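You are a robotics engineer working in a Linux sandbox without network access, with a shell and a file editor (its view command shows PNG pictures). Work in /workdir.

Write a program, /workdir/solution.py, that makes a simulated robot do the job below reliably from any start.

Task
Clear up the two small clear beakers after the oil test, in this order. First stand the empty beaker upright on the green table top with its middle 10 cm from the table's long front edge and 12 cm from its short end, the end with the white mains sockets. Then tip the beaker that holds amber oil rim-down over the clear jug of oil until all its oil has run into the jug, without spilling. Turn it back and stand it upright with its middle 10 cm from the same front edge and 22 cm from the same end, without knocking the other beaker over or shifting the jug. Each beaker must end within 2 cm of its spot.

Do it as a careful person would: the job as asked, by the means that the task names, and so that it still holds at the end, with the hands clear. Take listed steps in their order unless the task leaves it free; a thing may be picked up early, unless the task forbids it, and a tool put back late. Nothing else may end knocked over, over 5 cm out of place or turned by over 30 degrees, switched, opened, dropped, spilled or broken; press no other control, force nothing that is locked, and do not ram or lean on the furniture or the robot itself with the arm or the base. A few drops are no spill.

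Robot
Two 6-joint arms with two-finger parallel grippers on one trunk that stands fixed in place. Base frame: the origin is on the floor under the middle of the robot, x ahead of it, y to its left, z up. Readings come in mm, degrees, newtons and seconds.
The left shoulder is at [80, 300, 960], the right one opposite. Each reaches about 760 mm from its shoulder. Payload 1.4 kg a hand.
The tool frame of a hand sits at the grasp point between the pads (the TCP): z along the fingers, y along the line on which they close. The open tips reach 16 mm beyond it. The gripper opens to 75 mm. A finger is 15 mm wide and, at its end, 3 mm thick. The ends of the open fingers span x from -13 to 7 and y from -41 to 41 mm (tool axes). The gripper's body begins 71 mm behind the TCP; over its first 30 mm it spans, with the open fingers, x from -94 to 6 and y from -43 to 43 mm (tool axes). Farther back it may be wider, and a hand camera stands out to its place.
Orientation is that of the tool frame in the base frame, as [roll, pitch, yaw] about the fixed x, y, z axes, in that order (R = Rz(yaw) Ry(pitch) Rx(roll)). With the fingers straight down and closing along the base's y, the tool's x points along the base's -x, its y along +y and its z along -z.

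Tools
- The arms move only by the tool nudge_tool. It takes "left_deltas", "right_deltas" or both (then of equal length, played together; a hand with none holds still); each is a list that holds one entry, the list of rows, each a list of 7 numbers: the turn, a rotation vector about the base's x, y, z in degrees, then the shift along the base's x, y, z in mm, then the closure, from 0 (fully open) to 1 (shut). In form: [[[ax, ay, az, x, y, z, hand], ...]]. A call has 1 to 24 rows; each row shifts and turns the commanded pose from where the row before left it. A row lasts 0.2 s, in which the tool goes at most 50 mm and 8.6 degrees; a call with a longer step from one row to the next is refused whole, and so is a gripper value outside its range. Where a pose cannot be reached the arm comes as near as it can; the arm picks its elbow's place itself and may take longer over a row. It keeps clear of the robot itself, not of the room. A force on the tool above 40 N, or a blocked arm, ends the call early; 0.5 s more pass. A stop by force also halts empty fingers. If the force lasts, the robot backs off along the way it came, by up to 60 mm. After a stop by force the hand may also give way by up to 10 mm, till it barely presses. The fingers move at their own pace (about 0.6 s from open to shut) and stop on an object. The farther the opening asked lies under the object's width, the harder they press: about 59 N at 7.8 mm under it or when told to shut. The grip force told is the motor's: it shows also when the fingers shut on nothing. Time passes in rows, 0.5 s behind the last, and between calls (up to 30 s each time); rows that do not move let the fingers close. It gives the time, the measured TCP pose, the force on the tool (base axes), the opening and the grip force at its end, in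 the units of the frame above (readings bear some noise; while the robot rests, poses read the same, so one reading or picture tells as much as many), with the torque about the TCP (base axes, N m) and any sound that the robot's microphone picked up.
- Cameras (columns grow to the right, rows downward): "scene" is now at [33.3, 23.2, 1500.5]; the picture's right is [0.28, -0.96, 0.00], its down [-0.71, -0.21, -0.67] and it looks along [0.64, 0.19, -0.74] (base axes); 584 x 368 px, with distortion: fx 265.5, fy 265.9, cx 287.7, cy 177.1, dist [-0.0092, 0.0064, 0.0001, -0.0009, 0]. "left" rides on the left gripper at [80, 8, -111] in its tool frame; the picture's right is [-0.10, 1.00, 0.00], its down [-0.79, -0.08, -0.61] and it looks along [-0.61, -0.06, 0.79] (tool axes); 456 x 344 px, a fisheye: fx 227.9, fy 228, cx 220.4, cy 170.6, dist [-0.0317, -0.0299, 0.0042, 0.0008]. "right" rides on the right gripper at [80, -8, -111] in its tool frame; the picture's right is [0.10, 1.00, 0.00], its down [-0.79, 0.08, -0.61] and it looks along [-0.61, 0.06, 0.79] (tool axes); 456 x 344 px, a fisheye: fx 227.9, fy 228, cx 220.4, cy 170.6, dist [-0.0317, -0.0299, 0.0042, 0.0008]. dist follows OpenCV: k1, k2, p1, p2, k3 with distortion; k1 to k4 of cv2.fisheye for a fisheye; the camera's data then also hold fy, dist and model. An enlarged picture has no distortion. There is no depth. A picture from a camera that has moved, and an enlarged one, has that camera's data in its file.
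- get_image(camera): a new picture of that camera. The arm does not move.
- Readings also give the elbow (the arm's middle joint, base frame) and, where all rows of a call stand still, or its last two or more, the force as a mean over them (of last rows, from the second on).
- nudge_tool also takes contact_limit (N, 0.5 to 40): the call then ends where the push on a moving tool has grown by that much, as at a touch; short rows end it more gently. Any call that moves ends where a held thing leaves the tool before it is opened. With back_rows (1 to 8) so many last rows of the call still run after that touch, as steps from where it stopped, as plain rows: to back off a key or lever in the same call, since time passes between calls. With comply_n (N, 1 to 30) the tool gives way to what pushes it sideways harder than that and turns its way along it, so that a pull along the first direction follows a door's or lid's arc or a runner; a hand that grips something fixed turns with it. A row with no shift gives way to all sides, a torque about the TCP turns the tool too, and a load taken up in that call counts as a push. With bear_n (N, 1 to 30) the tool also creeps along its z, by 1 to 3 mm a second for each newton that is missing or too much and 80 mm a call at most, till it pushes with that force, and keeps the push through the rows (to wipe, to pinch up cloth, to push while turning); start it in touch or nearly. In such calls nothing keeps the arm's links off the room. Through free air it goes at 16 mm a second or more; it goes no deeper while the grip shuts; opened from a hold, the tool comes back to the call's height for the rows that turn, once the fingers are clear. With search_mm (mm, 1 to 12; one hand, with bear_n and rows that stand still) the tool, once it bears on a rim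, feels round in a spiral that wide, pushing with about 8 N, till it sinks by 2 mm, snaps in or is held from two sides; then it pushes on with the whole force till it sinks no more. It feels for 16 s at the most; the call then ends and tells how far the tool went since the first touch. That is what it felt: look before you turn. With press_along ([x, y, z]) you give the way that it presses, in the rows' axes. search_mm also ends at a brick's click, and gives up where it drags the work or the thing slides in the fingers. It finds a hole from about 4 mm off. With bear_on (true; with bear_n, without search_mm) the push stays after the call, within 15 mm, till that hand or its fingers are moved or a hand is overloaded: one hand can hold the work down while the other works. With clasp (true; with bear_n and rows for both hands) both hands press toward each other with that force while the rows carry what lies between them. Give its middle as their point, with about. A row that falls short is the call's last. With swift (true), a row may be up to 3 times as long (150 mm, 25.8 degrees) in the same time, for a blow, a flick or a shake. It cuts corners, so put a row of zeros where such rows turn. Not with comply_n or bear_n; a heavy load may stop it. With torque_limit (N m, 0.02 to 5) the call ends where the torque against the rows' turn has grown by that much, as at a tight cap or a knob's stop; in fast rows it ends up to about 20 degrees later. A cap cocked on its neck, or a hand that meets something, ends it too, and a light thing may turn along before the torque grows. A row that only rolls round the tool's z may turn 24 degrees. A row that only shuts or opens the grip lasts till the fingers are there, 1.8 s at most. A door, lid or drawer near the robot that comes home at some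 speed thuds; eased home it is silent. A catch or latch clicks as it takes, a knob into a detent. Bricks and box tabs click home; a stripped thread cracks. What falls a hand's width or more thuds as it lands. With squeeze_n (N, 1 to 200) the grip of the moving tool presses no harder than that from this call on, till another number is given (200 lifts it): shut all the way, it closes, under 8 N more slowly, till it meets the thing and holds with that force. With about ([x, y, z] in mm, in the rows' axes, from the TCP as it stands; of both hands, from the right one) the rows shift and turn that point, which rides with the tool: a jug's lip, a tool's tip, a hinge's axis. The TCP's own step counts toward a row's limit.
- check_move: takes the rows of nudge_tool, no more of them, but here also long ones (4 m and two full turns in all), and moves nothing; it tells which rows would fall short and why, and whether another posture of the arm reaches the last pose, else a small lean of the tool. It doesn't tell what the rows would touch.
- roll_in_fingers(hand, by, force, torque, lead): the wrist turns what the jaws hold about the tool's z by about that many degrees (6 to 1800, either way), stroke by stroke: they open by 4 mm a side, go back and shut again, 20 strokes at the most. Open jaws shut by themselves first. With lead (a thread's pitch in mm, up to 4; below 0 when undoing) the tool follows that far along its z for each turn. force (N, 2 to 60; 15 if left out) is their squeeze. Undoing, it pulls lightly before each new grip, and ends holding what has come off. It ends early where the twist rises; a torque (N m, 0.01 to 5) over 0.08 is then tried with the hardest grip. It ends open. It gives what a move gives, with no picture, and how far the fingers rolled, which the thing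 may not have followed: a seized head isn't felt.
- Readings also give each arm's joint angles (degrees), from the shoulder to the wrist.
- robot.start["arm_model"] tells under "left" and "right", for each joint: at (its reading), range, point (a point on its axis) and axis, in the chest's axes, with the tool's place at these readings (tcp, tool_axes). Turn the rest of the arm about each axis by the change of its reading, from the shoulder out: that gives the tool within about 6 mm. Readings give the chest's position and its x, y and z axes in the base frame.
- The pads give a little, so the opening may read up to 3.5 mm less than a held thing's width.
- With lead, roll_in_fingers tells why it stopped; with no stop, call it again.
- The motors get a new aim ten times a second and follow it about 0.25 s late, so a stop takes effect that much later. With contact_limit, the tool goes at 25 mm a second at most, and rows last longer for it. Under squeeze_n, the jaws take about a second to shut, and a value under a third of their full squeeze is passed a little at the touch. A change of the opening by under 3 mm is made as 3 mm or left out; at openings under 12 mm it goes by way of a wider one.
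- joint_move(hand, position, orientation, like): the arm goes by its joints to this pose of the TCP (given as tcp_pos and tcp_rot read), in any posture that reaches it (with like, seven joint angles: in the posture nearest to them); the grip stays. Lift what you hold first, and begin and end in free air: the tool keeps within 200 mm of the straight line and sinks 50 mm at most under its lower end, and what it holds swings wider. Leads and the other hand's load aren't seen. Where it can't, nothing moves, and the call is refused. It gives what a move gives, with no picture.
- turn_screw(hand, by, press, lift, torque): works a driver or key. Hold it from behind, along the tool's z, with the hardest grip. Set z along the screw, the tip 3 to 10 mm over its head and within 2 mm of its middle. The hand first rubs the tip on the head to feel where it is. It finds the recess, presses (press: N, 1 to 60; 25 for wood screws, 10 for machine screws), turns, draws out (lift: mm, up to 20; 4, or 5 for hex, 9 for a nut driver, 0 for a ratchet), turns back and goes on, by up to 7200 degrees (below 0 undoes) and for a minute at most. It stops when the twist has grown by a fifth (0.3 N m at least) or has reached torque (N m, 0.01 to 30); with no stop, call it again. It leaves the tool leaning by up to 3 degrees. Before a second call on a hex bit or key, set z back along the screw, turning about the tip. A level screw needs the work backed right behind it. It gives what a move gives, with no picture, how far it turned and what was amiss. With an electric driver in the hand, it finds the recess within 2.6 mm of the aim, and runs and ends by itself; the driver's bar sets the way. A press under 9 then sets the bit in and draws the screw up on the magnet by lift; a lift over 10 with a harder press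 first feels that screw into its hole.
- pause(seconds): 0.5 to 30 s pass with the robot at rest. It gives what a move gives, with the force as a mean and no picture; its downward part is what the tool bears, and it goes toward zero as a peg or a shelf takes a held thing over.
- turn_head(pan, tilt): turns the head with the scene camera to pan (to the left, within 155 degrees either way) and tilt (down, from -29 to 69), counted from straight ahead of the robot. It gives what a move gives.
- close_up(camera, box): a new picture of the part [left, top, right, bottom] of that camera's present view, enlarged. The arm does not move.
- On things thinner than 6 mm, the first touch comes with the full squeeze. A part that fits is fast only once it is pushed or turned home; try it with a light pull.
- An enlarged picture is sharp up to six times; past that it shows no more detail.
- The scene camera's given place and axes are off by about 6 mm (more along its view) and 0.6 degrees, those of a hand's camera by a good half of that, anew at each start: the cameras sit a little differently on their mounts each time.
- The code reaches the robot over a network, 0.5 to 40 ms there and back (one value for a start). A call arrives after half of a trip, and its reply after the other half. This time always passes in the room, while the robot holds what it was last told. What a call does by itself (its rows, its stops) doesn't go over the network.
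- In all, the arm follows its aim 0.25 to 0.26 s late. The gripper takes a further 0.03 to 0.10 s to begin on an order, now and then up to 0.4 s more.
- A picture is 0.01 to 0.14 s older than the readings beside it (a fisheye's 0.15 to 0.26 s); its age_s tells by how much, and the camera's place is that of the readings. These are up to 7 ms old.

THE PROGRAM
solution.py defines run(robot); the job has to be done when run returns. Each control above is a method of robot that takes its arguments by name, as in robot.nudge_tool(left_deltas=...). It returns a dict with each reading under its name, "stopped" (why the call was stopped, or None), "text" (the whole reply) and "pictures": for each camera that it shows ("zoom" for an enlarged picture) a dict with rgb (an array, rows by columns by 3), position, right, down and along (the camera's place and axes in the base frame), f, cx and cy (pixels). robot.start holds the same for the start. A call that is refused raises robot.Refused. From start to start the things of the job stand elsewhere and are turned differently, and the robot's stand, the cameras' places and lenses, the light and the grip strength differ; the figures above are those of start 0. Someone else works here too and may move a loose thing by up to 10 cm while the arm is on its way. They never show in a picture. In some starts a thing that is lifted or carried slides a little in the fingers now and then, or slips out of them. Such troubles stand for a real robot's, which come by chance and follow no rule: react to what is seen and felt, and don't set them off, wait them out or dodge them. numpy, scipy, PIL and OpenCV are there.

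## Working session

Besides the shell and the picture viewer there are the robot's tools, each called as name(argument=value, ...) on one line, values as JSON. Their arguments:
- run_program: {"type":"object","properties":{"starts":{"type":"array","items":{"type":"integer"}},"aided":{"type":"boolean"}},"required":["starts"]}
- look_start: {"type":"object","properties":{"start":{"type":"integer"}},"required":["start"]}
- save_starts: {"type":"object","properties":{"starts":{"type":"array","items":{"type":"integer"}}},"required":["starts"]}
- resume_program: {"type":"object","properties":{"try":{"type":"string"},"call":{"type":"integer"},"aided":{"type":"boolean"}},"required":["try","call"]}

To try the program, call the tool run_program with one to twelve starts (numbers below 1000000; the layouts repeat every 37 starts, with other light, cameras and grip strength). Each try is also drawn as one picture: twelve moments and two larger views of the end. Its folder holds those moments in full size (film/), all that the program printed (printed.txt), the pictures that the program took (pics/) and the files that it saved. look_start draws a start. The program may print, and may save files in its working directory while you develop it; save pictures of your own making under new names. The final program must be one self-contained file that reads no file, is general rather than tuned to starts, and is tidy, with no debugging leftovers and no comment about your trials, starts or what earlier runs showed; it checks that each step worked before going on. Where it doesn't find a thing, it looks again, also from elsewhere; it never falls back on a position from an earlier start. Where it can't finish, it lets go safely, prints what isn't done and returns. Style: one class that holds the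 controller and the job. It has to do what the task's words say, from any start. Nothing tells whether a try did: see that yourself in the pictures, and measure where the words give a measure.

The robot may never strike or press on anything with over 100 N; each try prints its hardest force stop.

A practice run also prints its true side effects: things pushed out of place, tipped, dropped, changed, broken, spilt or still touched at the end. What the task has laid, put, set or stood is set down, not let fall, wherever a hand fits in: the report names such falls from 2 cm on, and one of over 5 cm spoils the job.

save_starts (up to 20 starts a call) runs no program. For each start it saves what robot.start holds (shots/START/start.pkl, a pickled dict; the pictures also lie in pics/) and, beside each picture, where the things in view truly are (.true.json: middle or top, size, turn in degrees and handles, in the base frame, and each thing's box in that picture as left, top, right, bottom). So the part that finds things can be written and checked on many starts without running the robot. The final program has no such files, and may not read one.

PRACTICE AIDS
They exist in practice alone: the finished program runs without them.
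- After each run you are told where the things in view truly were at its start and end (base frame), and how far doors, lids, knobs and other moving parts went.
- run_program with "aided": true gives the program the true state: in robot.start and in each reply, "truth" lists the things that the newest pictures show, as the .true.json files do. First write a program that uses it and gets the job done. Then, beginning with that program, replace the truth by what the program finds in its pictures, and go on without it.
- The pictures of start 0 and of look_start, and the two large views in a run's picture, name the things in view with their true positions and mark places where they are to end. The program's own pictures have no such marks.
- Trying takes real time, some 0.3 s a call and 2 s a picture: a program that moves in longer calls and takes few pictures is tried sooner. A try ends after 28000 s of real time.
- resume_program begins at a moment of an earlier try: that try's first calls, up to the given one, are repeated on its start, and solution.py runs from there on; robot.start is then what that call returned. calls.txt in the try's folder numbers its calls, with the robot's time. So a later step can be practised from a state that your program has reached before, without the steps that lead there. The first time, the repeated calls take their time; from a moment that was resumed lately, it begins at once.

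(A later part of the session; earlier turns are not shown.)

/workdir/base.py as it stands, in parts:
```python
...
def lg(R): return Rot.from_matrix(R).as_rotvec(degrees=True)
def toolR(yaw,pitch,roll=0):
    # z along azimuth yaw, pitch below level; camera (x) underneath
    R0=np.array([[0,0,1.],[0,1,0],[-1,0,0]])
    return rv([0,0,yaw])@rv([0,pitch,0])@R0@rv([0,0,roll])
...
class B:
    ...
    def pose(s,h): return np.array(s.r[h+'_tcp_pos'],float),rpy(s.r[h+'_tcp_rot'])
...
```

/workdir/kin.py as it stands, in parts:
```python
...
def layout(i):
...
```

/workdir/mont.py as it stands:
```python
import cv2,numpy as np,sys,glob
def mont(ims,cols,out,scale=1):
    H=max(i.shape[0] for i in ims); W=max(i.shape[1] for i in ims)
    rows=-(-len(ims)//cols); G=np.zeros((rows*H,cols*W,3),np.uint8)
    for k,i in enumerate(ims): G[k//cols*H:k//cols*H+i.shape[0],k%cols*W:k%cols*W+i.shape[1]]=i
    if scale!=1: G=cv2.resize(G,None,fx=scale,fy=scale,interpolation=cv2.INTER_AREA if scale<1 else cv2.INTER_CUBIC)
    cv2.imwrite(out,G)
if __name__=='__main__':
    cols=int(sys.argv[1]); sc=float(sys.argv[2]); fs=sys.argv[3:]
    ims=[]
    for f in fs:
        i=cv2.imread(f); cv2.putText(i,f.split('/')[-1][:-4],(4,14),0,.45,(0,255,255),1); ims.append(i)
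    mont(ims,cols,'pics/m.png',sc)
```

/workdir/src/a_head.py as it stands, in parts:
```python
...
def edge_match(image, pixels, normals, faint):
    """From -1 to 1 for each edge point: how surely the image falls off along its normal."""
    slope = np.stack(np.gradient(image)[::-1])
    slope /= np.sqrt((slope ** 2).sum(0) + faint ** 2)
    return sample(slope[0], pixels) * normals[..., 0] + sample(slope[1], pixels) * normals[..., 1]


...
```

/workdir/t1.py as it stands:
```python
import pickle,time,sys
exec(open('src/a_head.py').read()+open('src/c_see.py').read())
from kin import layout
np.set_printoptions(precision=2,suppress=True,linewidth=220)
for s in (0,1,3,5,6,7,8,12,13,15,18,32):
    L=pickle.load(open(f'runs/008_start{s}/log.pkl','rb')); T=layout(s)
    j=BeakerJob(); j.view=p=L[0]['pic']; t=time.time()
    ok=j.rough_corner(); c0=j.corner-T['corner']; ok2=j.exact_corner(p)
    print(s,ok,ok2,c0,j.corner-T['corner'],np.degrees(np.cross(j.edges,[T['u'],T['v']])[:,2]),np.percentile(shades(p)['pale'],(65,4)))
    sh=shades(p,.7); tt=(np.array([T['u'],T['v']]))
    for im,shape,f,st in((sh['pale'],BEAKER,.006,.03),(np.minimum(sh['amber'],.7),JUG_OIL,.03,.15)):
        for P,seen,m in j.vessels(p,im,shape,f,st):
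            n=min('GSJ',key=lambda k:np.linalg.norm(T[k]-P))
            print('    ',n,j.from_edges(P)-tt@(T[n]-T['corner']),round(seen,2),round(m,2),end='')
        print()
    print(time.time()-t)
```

```bash
cd /workdir && python3 - <<'E'
s=open('src/a_head.py').read()
s=s.replace("slope = np.stack(np.gradient(image)[::-1])","slope = -np.stack(np.gradient(image)[::-1])")
open('src/a_head.py','w').write(s)
E
python3 t1.py 2>&1 | tail -60
```

```text
0 True False [-25.   0.   0.] [-25.   0.   0.] [0. 0.] [-0.02 -0.29]
     G [ 2.18 23.81] 1.0 0.93     S [ 3.87 21.31] 0.98 0.91     J [ 40.48 -41.87] 0.45 0.54     G [-108.85  -92.99] 0.44 0.53     G [-222.92  -36.19] 0.62 0.51
     J [ 3.38 27.87] 1.0 0.93
0.5814588069915771
1 True False [-22.64 -12.85   0.  ] [-22.64 -12.85   0.  ] [-1. -1.] [-0.03 -0.3 ]
     G [ 7.44 25.12] 0.98 0.91     S [ 9.29 24.15] 1.0 0.9     G [-111.88  -64.22] 0.7 0.55     G [  6.61 -40.01] 0.52 0.51     J [ 81.97 -85.17] 0.53 0.49
     J [ 8.34 22.34] 0.97 0.91
0.4926629066467285
3 True True [ 5.46 15.83  0.  ] [17.47  4.37  0.  ] [-0.27  0.08] [-0.04 -0.31]
     G [2.5 2.5] 1.0 0.91     S [0.93 1.87] 0.89 0.8     G [-26.33 -50.08] 0.48 0.6     J [ 322.79 -112.42] 0.5 0.51     G [47.3  91.93] 0.56 0.44
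     J [12.87  6.94] 1.0 0.95
0.49040889739990234
5 True True [-15.  10.   0.] [5.58 9.19 0.  ] [-0.18  0.1 ] [-0.01 -0.3 ]
     G [-0.78  4.03] 1.0 0.94     S [0.13 2.27] 0.97 0.92     G [-271.23  -18.11] 0.59 0.51     G [-155.9   -75.71] 0.36 0.48     G [-268.91  -74.55] 0.39 0.46
     J [ 2.83 -0.53] 1.0 0.93
0.4760260581970215
6 True True [-25.  -5.   0.] [-7.54 -2.62  0.  ] [-0.01  0.41] [-0.02 -0.3 ]
     G [0.05 2.87] 1.0 0.95     S [-0.55  1.47] 1.0 0.94     G [ -6.74 -51.3 ] 0.59 0.58     J [  1.28 -97.5 ] 0.58 0.55     G [-192.44 -137.78] 0.58 0.54
     J [-6.9   3.26] 1.0 0.91
0.5562806129455566
7 True True [-10.  10.   0.] [4.98 8.12 0.  ] [0.16 0.06] [-0.02 -0.3 ]
     S [-3.73  1.9 ] 1.0 0.94     G [-4.04  3.77] 1.0 0.93     J [-20.31 -14.26] 0.62 0.58     G [-81.03 -40.12] 0.45 0.5     G [ 15.26 -61.68] 0.41 0.49
     J [-6.92 -0.34] 1.0 0.91
0.5162818431854248
8 True True [-12.02   8.28   0.  ] [-5.5  -0.45  0.  ] [-0.67 -0.31] [-0.03 -0.29]
     G [2.66 3.31] 1.0 0.93     S [2.57 2.86] 0.92 0.82     J [-17.46   3.29] 0.83 0.65     G [-25.4  -45.73] 0.53 0.58     S [72.69 10.79] 0.53 0.49
     J [ 5.44 10.9 ] 1.0 0.93
0.505002498626709
12 True True [-25.  15.   0.] [-3.45 14.53  0.  ] [-0.07 -0.4 ] [-0.02 -0.3 ]
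     G [-1.63  5.39] 1.0 0.93     S [-2.5   1.29] 1.0 0.89     G [-252.83  -58.93] 0.66 0.55     G [-128.61 -113.53] 0.48 0.49     S [ 38.74 -38.45] 0.48 0.48
     J [-0.01  6.41] 0.97 0.89
0.5122880935668945
13 True False [-10.  -5.   0.] [-10.  -5.   0.] [0. 0.] [-0.01 -0.29]
     G [ 0.11 25.14] 0.97 0.88     S [ 3.87 20.25] 0.97 0.8     S [ 26.87 -44.05] 0.69 0.62     G [ 25.67 -23.79] 0.66 0.57     J [10.21 -3.92] 0.62 0.54
     J [ 2.34 22.65] 1.0 0.94     S [28.52  5.66] 0.36 0.41
0.5067052841186523
15 True False [-23.07   2.87   0.  ] [-23.07   2.87   0.  ] [-1. -1.] [-0.05 -0.32]
     G [-0.02 25.38] 0.97 0.87     S [-0.26 25.74] 0.98 0.77     J [-23.79  18.1 ] 0.95 0.71     G [-60.95 -68.23] 0.52 0.49     J [218.78 -59.53] 0.42 0.42
     J [-6.   32.22] 1.0 0.93
0.48752284049987793
18 True True [-25.  20.   0.] [-11.1   17.32   0.  ] [ 0.17 -0.08] [-0.01 -0.28]
     G [-4.74  2.29] 1.0 0.94     S [-6.03  1.03] 1.0 0.92     J [ 13.86 -83.83] 0.5 0.53     G [-266.45  -81.12] 0.53 0.52     G [-282.58   58.17] 0.56 0.5
     J [-10.17   2.97] 1.0 0.93
0.473726749420166
32 True True [-19.85  21.35   0.  ] [-9.96  7.28  0.  ] [0.53 0.53] [-0.04 -0.31]
     G [2.26 4.95] 0.94 0.88     S [1.81 1.08] 0.91 0.8     J [ 75.32 -65.29] 0.67 0.67     G [-300.09   43.29] 0.44 0.45     G [-47.36 -33.45] 0.42 0.43
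     J [14.29  5.74] 1.0 0.96
0.4711766242980957
```

```bash
cd /workdir && cat > t0.py <<'E'
import pickle,time,sys
exec(open('src/a_head.py').read()+open('src/c_see.py').read())
from mont import mont
ims=[]
for run in ('006','007'):
    L=pickle.load(open(f'runs/{run}_start2/log.pkl','rb'))
    print([(i,l['tag']) for i,l in enumerate(L)])
L=pickle.load(open(f'runs/006_start2/log.pkl','rb'))
Z=[l for l in L if l['tag']=='hzzoom']
for l in Z[:4]:
    p=l['pic']; print(l['read']['right_tcp_pos'],p['f'],p['cx'],p['cy'])
    ims.append(p['rgb'][...,::-1])
for l in Z[:4]:
    s=np.log(cv2.GaussianBlur(l['pic']['rgb'].astype('f4'),(0,0),1)+8)
    ims.append(cv2.cvtColor(np.clip((s[...,0]-s[...,1])*350+200,0,255).astype('u1'),8))
mont(ims,4,'pics/m.png',.9)
E
python3 t0.py
```

```text
[(0, 'scene'), (1, 'azoom'), (2, 'aright'), (3, 'bzoom'), (4, 'bright'), (5, 'hz'), (6, 'czoom'), (7, 'cright'), (8, 'hz'), (9, 'dzoom'), (10, 'dright'), (11, 'ezoom'), (12, 'eright'), (13, 'fzoom'), (14, 'fright'), (15, 'gzoom'), (16, 'gright')]
[(0, 'scene'), (1, 'bleft'), (2, 'eleft'), (3, 'fleft'), (4, 'p50zoom'), (5, 'p50left'), (6, 'p65zoom'), (7, 'p65left'), (8, 'p75zoom'), (9, 'p75left'), (10, 'p85zoom'), (11, 'p85left'), (12, 'p95zoom'), (13, 'p95left'), (14, 'p110zoom'), (15, 'p110left'), (16, 'p125zoom'), (17, 'p125left'), (18, 'wzoom'), (19, 'wleft'), (20, 'uzoom'), (21, 'uleft'), (22, 'lleft'), (23, 'mleft'), (24, 'endzoom')]Traceback (most recent call last):
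  File "/workdir/t0.py", line 16, in <module>
    mont(ims,4,'pics/m.png',.9)
    ~~~~^^^^^^^^^^^^^^^^^^^^^^^
  File "/workdir/mont.py", line 3, in mont
    H=max(i.shape[0] for i in ims); W=max(i.shape[1] for i in ims)
ValueError: max() iterable argument is empty
```

View /workdir/pics/m.png

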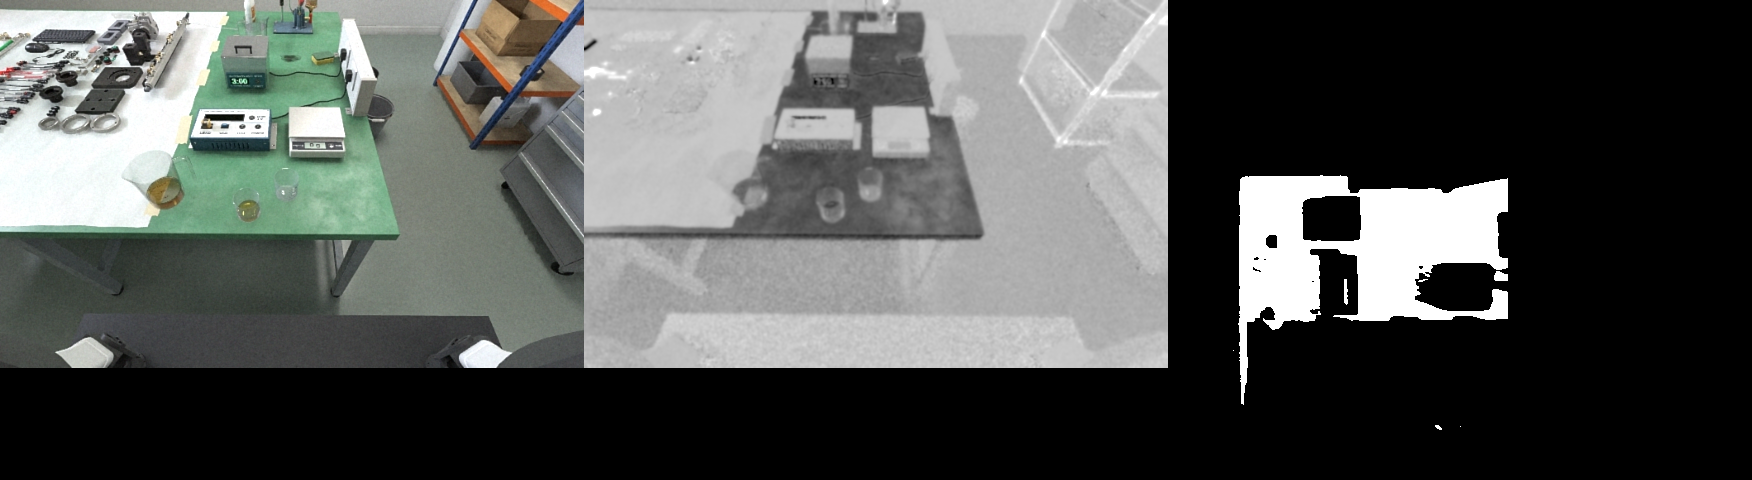

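```bash
cd /workdir && cat > t0.py <<'E'
import pickle,time,sys
exec(open('src/a_head.py').read()+open('src/c_see.py').read())
from mont import mont
A=pickle.load(open(f'runs/006_start2/log.pkl','rb'));B=pickle.load(open(f'runs/007_start2/log.pkl','rb'))
Z=[A[5],A[8],B[1],B[3]]
ims=[l['pic']['rgb'][...,::-1] for l in Z]
for l in Z:
    s=np.log(cv2.GaussianBlur(l['pic']['rgb'].astype('f4'),(0,0),1)+8)
    ims.append(cv2.cvtColor(np.clip((s[...,0]-s[...,1])*350+200,0,255).astype('u1'),8))
mont(ims,4,'pics/m.png',.85)
E
python3 t0.py
```

```text
(no output)
```

View /workdir/pics/m.png

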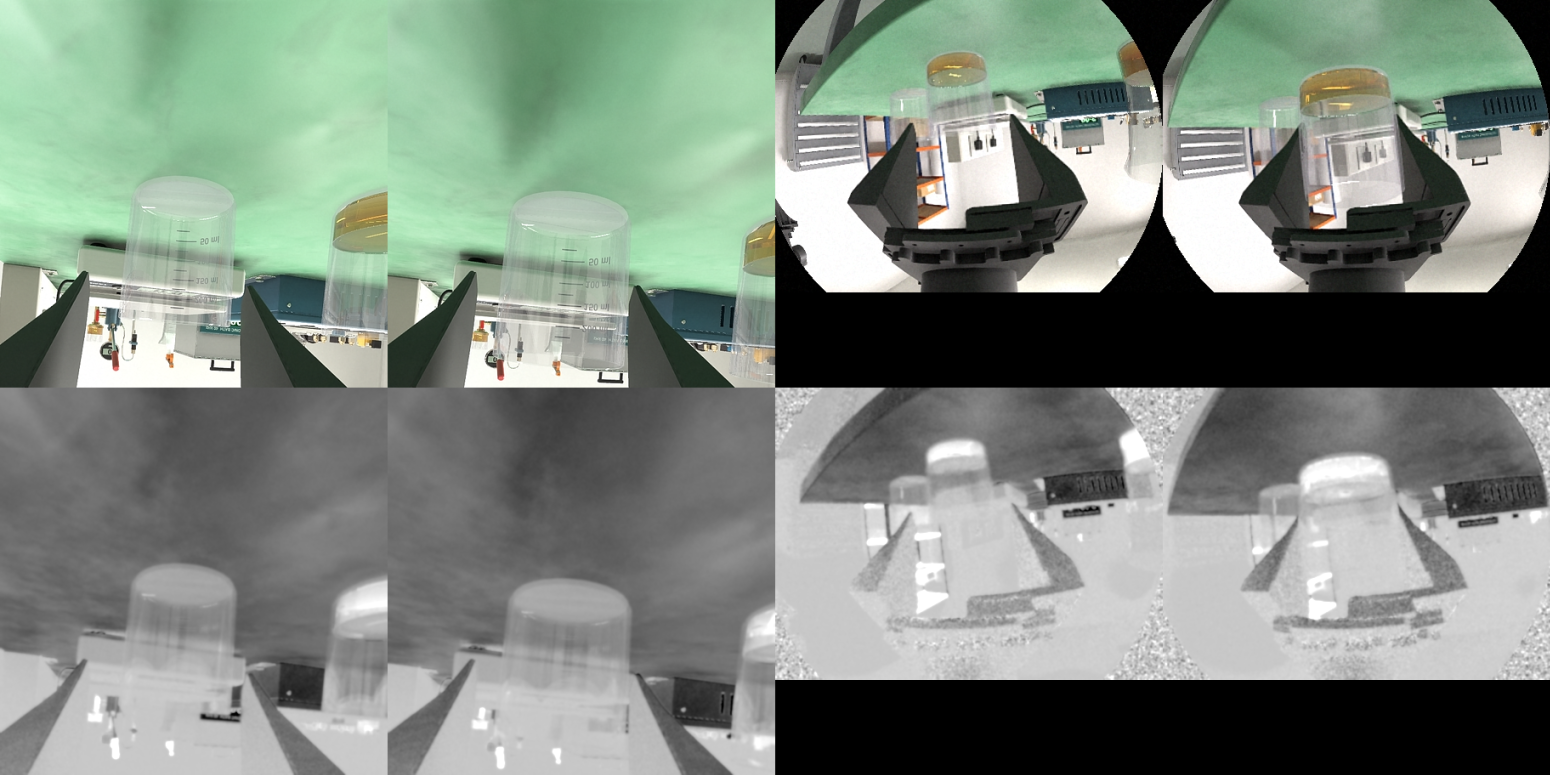

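```bash
cd /workdir && ls runs/007_start2 runs/007_start2/pics | head -30; head -c 900 runs/007_start2/calls.txt; cat runs/007_start2/pics/$(ls runs/007_start2/pics | grep -m1 'zoom.json'); python3 - <<'E'
import pickle
B=pickle.load(open(f'runs/007_start2/log.pkl','rb'))
print(B[3]['read']); print([t for t in B[3]['truth'] if 'beaker' in t['name']])
E
```

```text
runs/007_start2:
calls.txt
film
film.png
log.pkl
pics
printed.txt
solution.py

runs/007_start2/pics:
000_left.json
000_left.png
000_right.json
000_right.png
000_scene.json
000_scene.png
006_scene.json
006_scene.png
010_left.json
010_left.png
019_left.json
019_left.png
021_left.json
021_left.png
026_zoom.json
026_zoom.png
027_left.json
027_left.png
030_zoom.json
030_zoom.png
1 1.3 s nudge_tool
2 3.6 s nudge_tool
3 5.0 s nudge_tool
4 6.2 s turn_head
5 6.2 s get_image
6 8.7 s nudge_tool
7 10.0 s nudge_tool
8 10.8 s nudge_tool
9 10.8 s get_image
10 11.8 s nudge_tool
11 12.5 s nudge_tool
12 13.2 s nudge_tool
13 15.7 s nudge_tool
14 16.8 s nudge_tool
15 17.5 s nudge_tool
16 17.5 s get_image
17 19.1 s nudge_tool
18 19.1 s get_image
19 21.4 s nudge_tool
20 24.9 s nudge_tool
21 29.4 s nudge_tool
22 29.4 s close_up
23 29.4 s get_image
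24 31.1 s nudge_tool
25 31.1 s close_up
26 31.1 s get_image
27 32.4 s nudge_tool
28 32.4 s close_up
29 32.4 s get_image
30 33.9 s nudge_tool
31 33.9 s close_up
32 33.9 s get_image
33 35.2 s nudge_tool
34 35.2 s close_up
35 35.2 s get_image
36 36.9 s nudge_tool
37 36.9 s close_up
38 36.9 s get_image
39 38.7 s nudge_tool
40 38.7 s close_up
41 38.7 s get_image
42 44.2 s pause
43 44.2 s close_up
44 44.2 s get_image
45 49.5 s nudge_tool
46 5{"position": [36.7, 22.2, 1505.0], "right": [0.259, -0.9659, 0.0], "down": [-0.6821, -0.1829, -0.708], "along": [0.6838, 0.1834, -0.7062], "f": 1065.2, "cx": 403.0, "cy": 153.2, "age_s": 0.033}{'stopped': None, 'text': "clock: 19.1\nleft_tcp_pos: [479.6, -5.4, 869.0]\nleft_tcp_rot: [179.5, 53.3, 154.6]\nleft_wrist_force: [-0.9, -0.1, -3.8]\nleft_ft_torque: [-0.08, -0.02, 0.02]\nleft_opening: 69.0\nleft_grip_force: 27.4\nleft_joint angles: [39.0, 28.9, 0.0, 109.2, -10.5, 101.3, 8.2]\nleft_elbow: [175.0, 206.8, 1190.8]\nright_tcp_pos: [250.3, -518.6, 998.3]\nright_tcp_rot: [-179.8, 19.5, 135.1]\nright_wrist_force: [1.9, 0.4, 0.5]\nright_ft_torque: [0.02, 0.07, -0.05]\nright_opening: 75.0\nright_grip_force: 0.1\nright_joint angles: [-49.1, -4.4, 0.0, 104.5, 60.5, 88.8, -3.9]\nright_elbow: [60.0, -300.1, 1223.0]\nleft joints allow a turn about the tool's z of: [130.0, -110.0]\nchest position: [-0.1, 0.1, 960.1]\nchest axes: [[1.0, 0.0, 0.0], [0.0, 1.0, 0.0], [0.0, 0.0, 1.0]]\nhead pan, tilt: [15.0, 44.9]", 'clock': 19.1, 'left_tcp_pos': [479.6, -5.4, 869.0], 'left_tcp_rot': [179.5, 53.3, 154.6], 'left_wrist_force': [-0.9, -0.1, -3.8], 'left_ft_torque': [-0.08, -0.02, 0.02], 'left_opening': 69.0, 'left_grip_force': 27.4, 'left_joint angles': [39.0, 28.9, 0.0, 109.2, -10.5, 101.3, 8.2], 'left_elbow': [175.0, 206.8, 1190.8], 'right_tcp_pos': [250.3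, -518.6, 998.3], 'right_tcp_rot': [-179.8, 19.5, 135.1], 'right_wrist_force': [1.9, 0.4, 0.5], 'right_ft_torque': [0.02, 0.07, -0.05], 'right_opening': 75.0, 'right_grip_force': 0.1, 'right_joint angles': [-49.1, -4.4, 0.0, 104.5, 60.5, 88.8, -3.9], 'right_elbow': [60.0, -300.1, 1223.0], "left joints allow a turn about the tool's z of": [130.0, -110.0], 'chest position': [-0.1, 0.1, 960.1], 'chest axes': [[1.0, 0.0, 0.0], [0.0, 1.0, 0.0], [0.0, 0.0, 1.0]], 'head pan, tilt': [15.0, 44.9]}
[{'name': 'graduated beaker', 'centre': [531.0, -128.0, 840.0], 'size': [72.0, 70.0, 80.0], 'yaw': 130.0, 'tilt': 0, 'foot_top_z': [800.0, 880.0]}, {'name': 'spray beaker', 'centre': [480.0, -2.0, 861.0], 'size': [72.0, 70.0, 80.0], 'yaw': -7.0, 'tilt': 2, 'foot_top_z': [819.0, 903.0]}]
```

```bash
cd /workdir && python3 - <<'E'
from kin import *
for k in ('G','S','J','gG','gS','corner'):
    A=np.array([layout(i)[k] for i in range(37)]); print(k,A.min(0)[:2],np.median(A,0)[:2],A.max(0)[:2])
E
cat base.py > solution.py; cat >> solution.py <<'E'
def run(robot):
    b=B(robot); h='right'
    p0,R0=b.pose(h)
    for yaw,y in((0,-100),(0,-300),(40,-50)):
      for z in(845,875,905,950):
        rows=[];p,R=p0,R0
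        xs=list(range(400,150,-20))
        for x in xs:
            q,Q=np.array([x,y,z],float),toolR(yaw,35)
            rows.append([*map(float,lg(Q@R.T)),*map(float,q-p),0]); p,R=q,Q
        t=robot.check_move(right_deltas=[rows])['text']
        print(yaw,y,z,t[:260].replace('\n',' '))
E
```

```text
G [ 437. -281.] [509. -90.] [639. 108.]
S [ 396. -128.] [464.  72.] [611. 267.]
J [432.8  64.8] [510.  231.6] [739. 459.]
gG [ 339.1 -300. ] [ 480. -200.] [580.  -56.6]
gS [ 409.8 -200. ] [ 480. -100.] [580.   14.1]
corner [ 183.5 -420. ] [ 380. -320.] [480.  -70.8]
```

run_program(starts=[2])

```text
start 2: the program ran to its end; ended at 0 s after 12 calls; force stops 0; side effects: none; picture: runs/009_start2/film.png
truly, at the start (base frame, mm): graduated beaker middle [531.0, -128.0, 840.0], turned 130.0 degrees; green table top top [500.0, 50.0, 800.0], turned -90.0 degrees; spray beaker middle [483.0, -8.0, 840.0], turned -8.0 degrees; oil jug middle [505.0, 245.0, 872.0], turned 138.0 degrees; tare key middle [688.0, -146.0, 842.0], slid to -0.0 (shut 0.0, open 2.0); parts scale middle [772.0, -100.0, 829.0], turned -90.0 degrees; socket latch button middle [750.0, 285.0, 883.0], slid to -0.0 (shut 0.0, open 4.0)
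truly, at the end (base frame, mm): graduated beaker middle [531.0, -128.0, 840.0], turned 130.0 degrees; green table top top [500.0, 50.0, 800.0], turned -90.0 degrees; spray beaker middle [483.0, -8.0, 840.0], turned -8.0 degrees; oil jug middle [505.0, 245.0, 872.0], turned 138.0 degrees; tare key middle [688.0, -146.0, 842.0], slid to -0.0 (shut 0.0, open 2.0); parts scale middle [772.0, -100.0, 829.0], turned -90.0 degrees; socket latch button middle [750.0, 285.0, 883.0], slid to -0.0 (shut 0.0, open 4.0)
truly, parts that move: tare key slides from 0 (shut) to 2 (open) mm: -0 at the start, -0 to -0 on the way, -0 at the end; socket latch button slides from 0 (shut) to 4 (open) mm: -0 at the start, -0 to -0 on the way, -0 at the end
0 -100 845 right hand would fall short: row 5, 6, 7, 8, 9, 10, 11, 12, 13 (row 5: the arm would meet the robot's body; short by 5.0 mm and 0.0 degrees; no clear posture reaches the last pose from here)
0 -100 875 every row is in reach
0 -100 905 every row is in reach
0 -100 950 every row is in reach
0 -300 845 right hand would fall short: row 5, 6, 7, 8, 9, 10, 11, 12, 13 (row 5: the arm would meet the robot's body; short by 5.0 mm and 0.0 degrees; no clear posture reaches the last pose from here)
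0 -300 875 right hand would fall short: row 8, 9, 10, 11, 12, 13 (row 8: the arm would meet the robot's body; short by 5.0 mm and 0.0 degrees; no clear posture reaches the last pose from here)
0 -300 905 right hand would fall short: row 8, 9, 10, 11, 12, 13 (row 8: the arm would meet the robot's body; short by 4.0 mm and 0.0 degrees; no clear posture reaches the last pose from here)
0 -300 950 right hand would fall short: row 7, 8, 9, 10, 11, 12, 13 (row 7: the arm would meet the robot's body; short by 13.0 mm and 0.0 degrees; no clear posture reaches the last pose from here; it does with the tool turned by [12.0, 21.0, 17.0] degrees about the base 
40 -50 845 right hand would fall short: row 7, 8, 9, 10, 11, 12, 13 (row 7: the arm would meet the robot's body; short by 10.0 mm and 0.0 degrees; no clear posture reaches the last pose from here)
40 -50 875 every row is in reach
40 -50 905 every row is in reach
40 -50 950 every row is in reach
```

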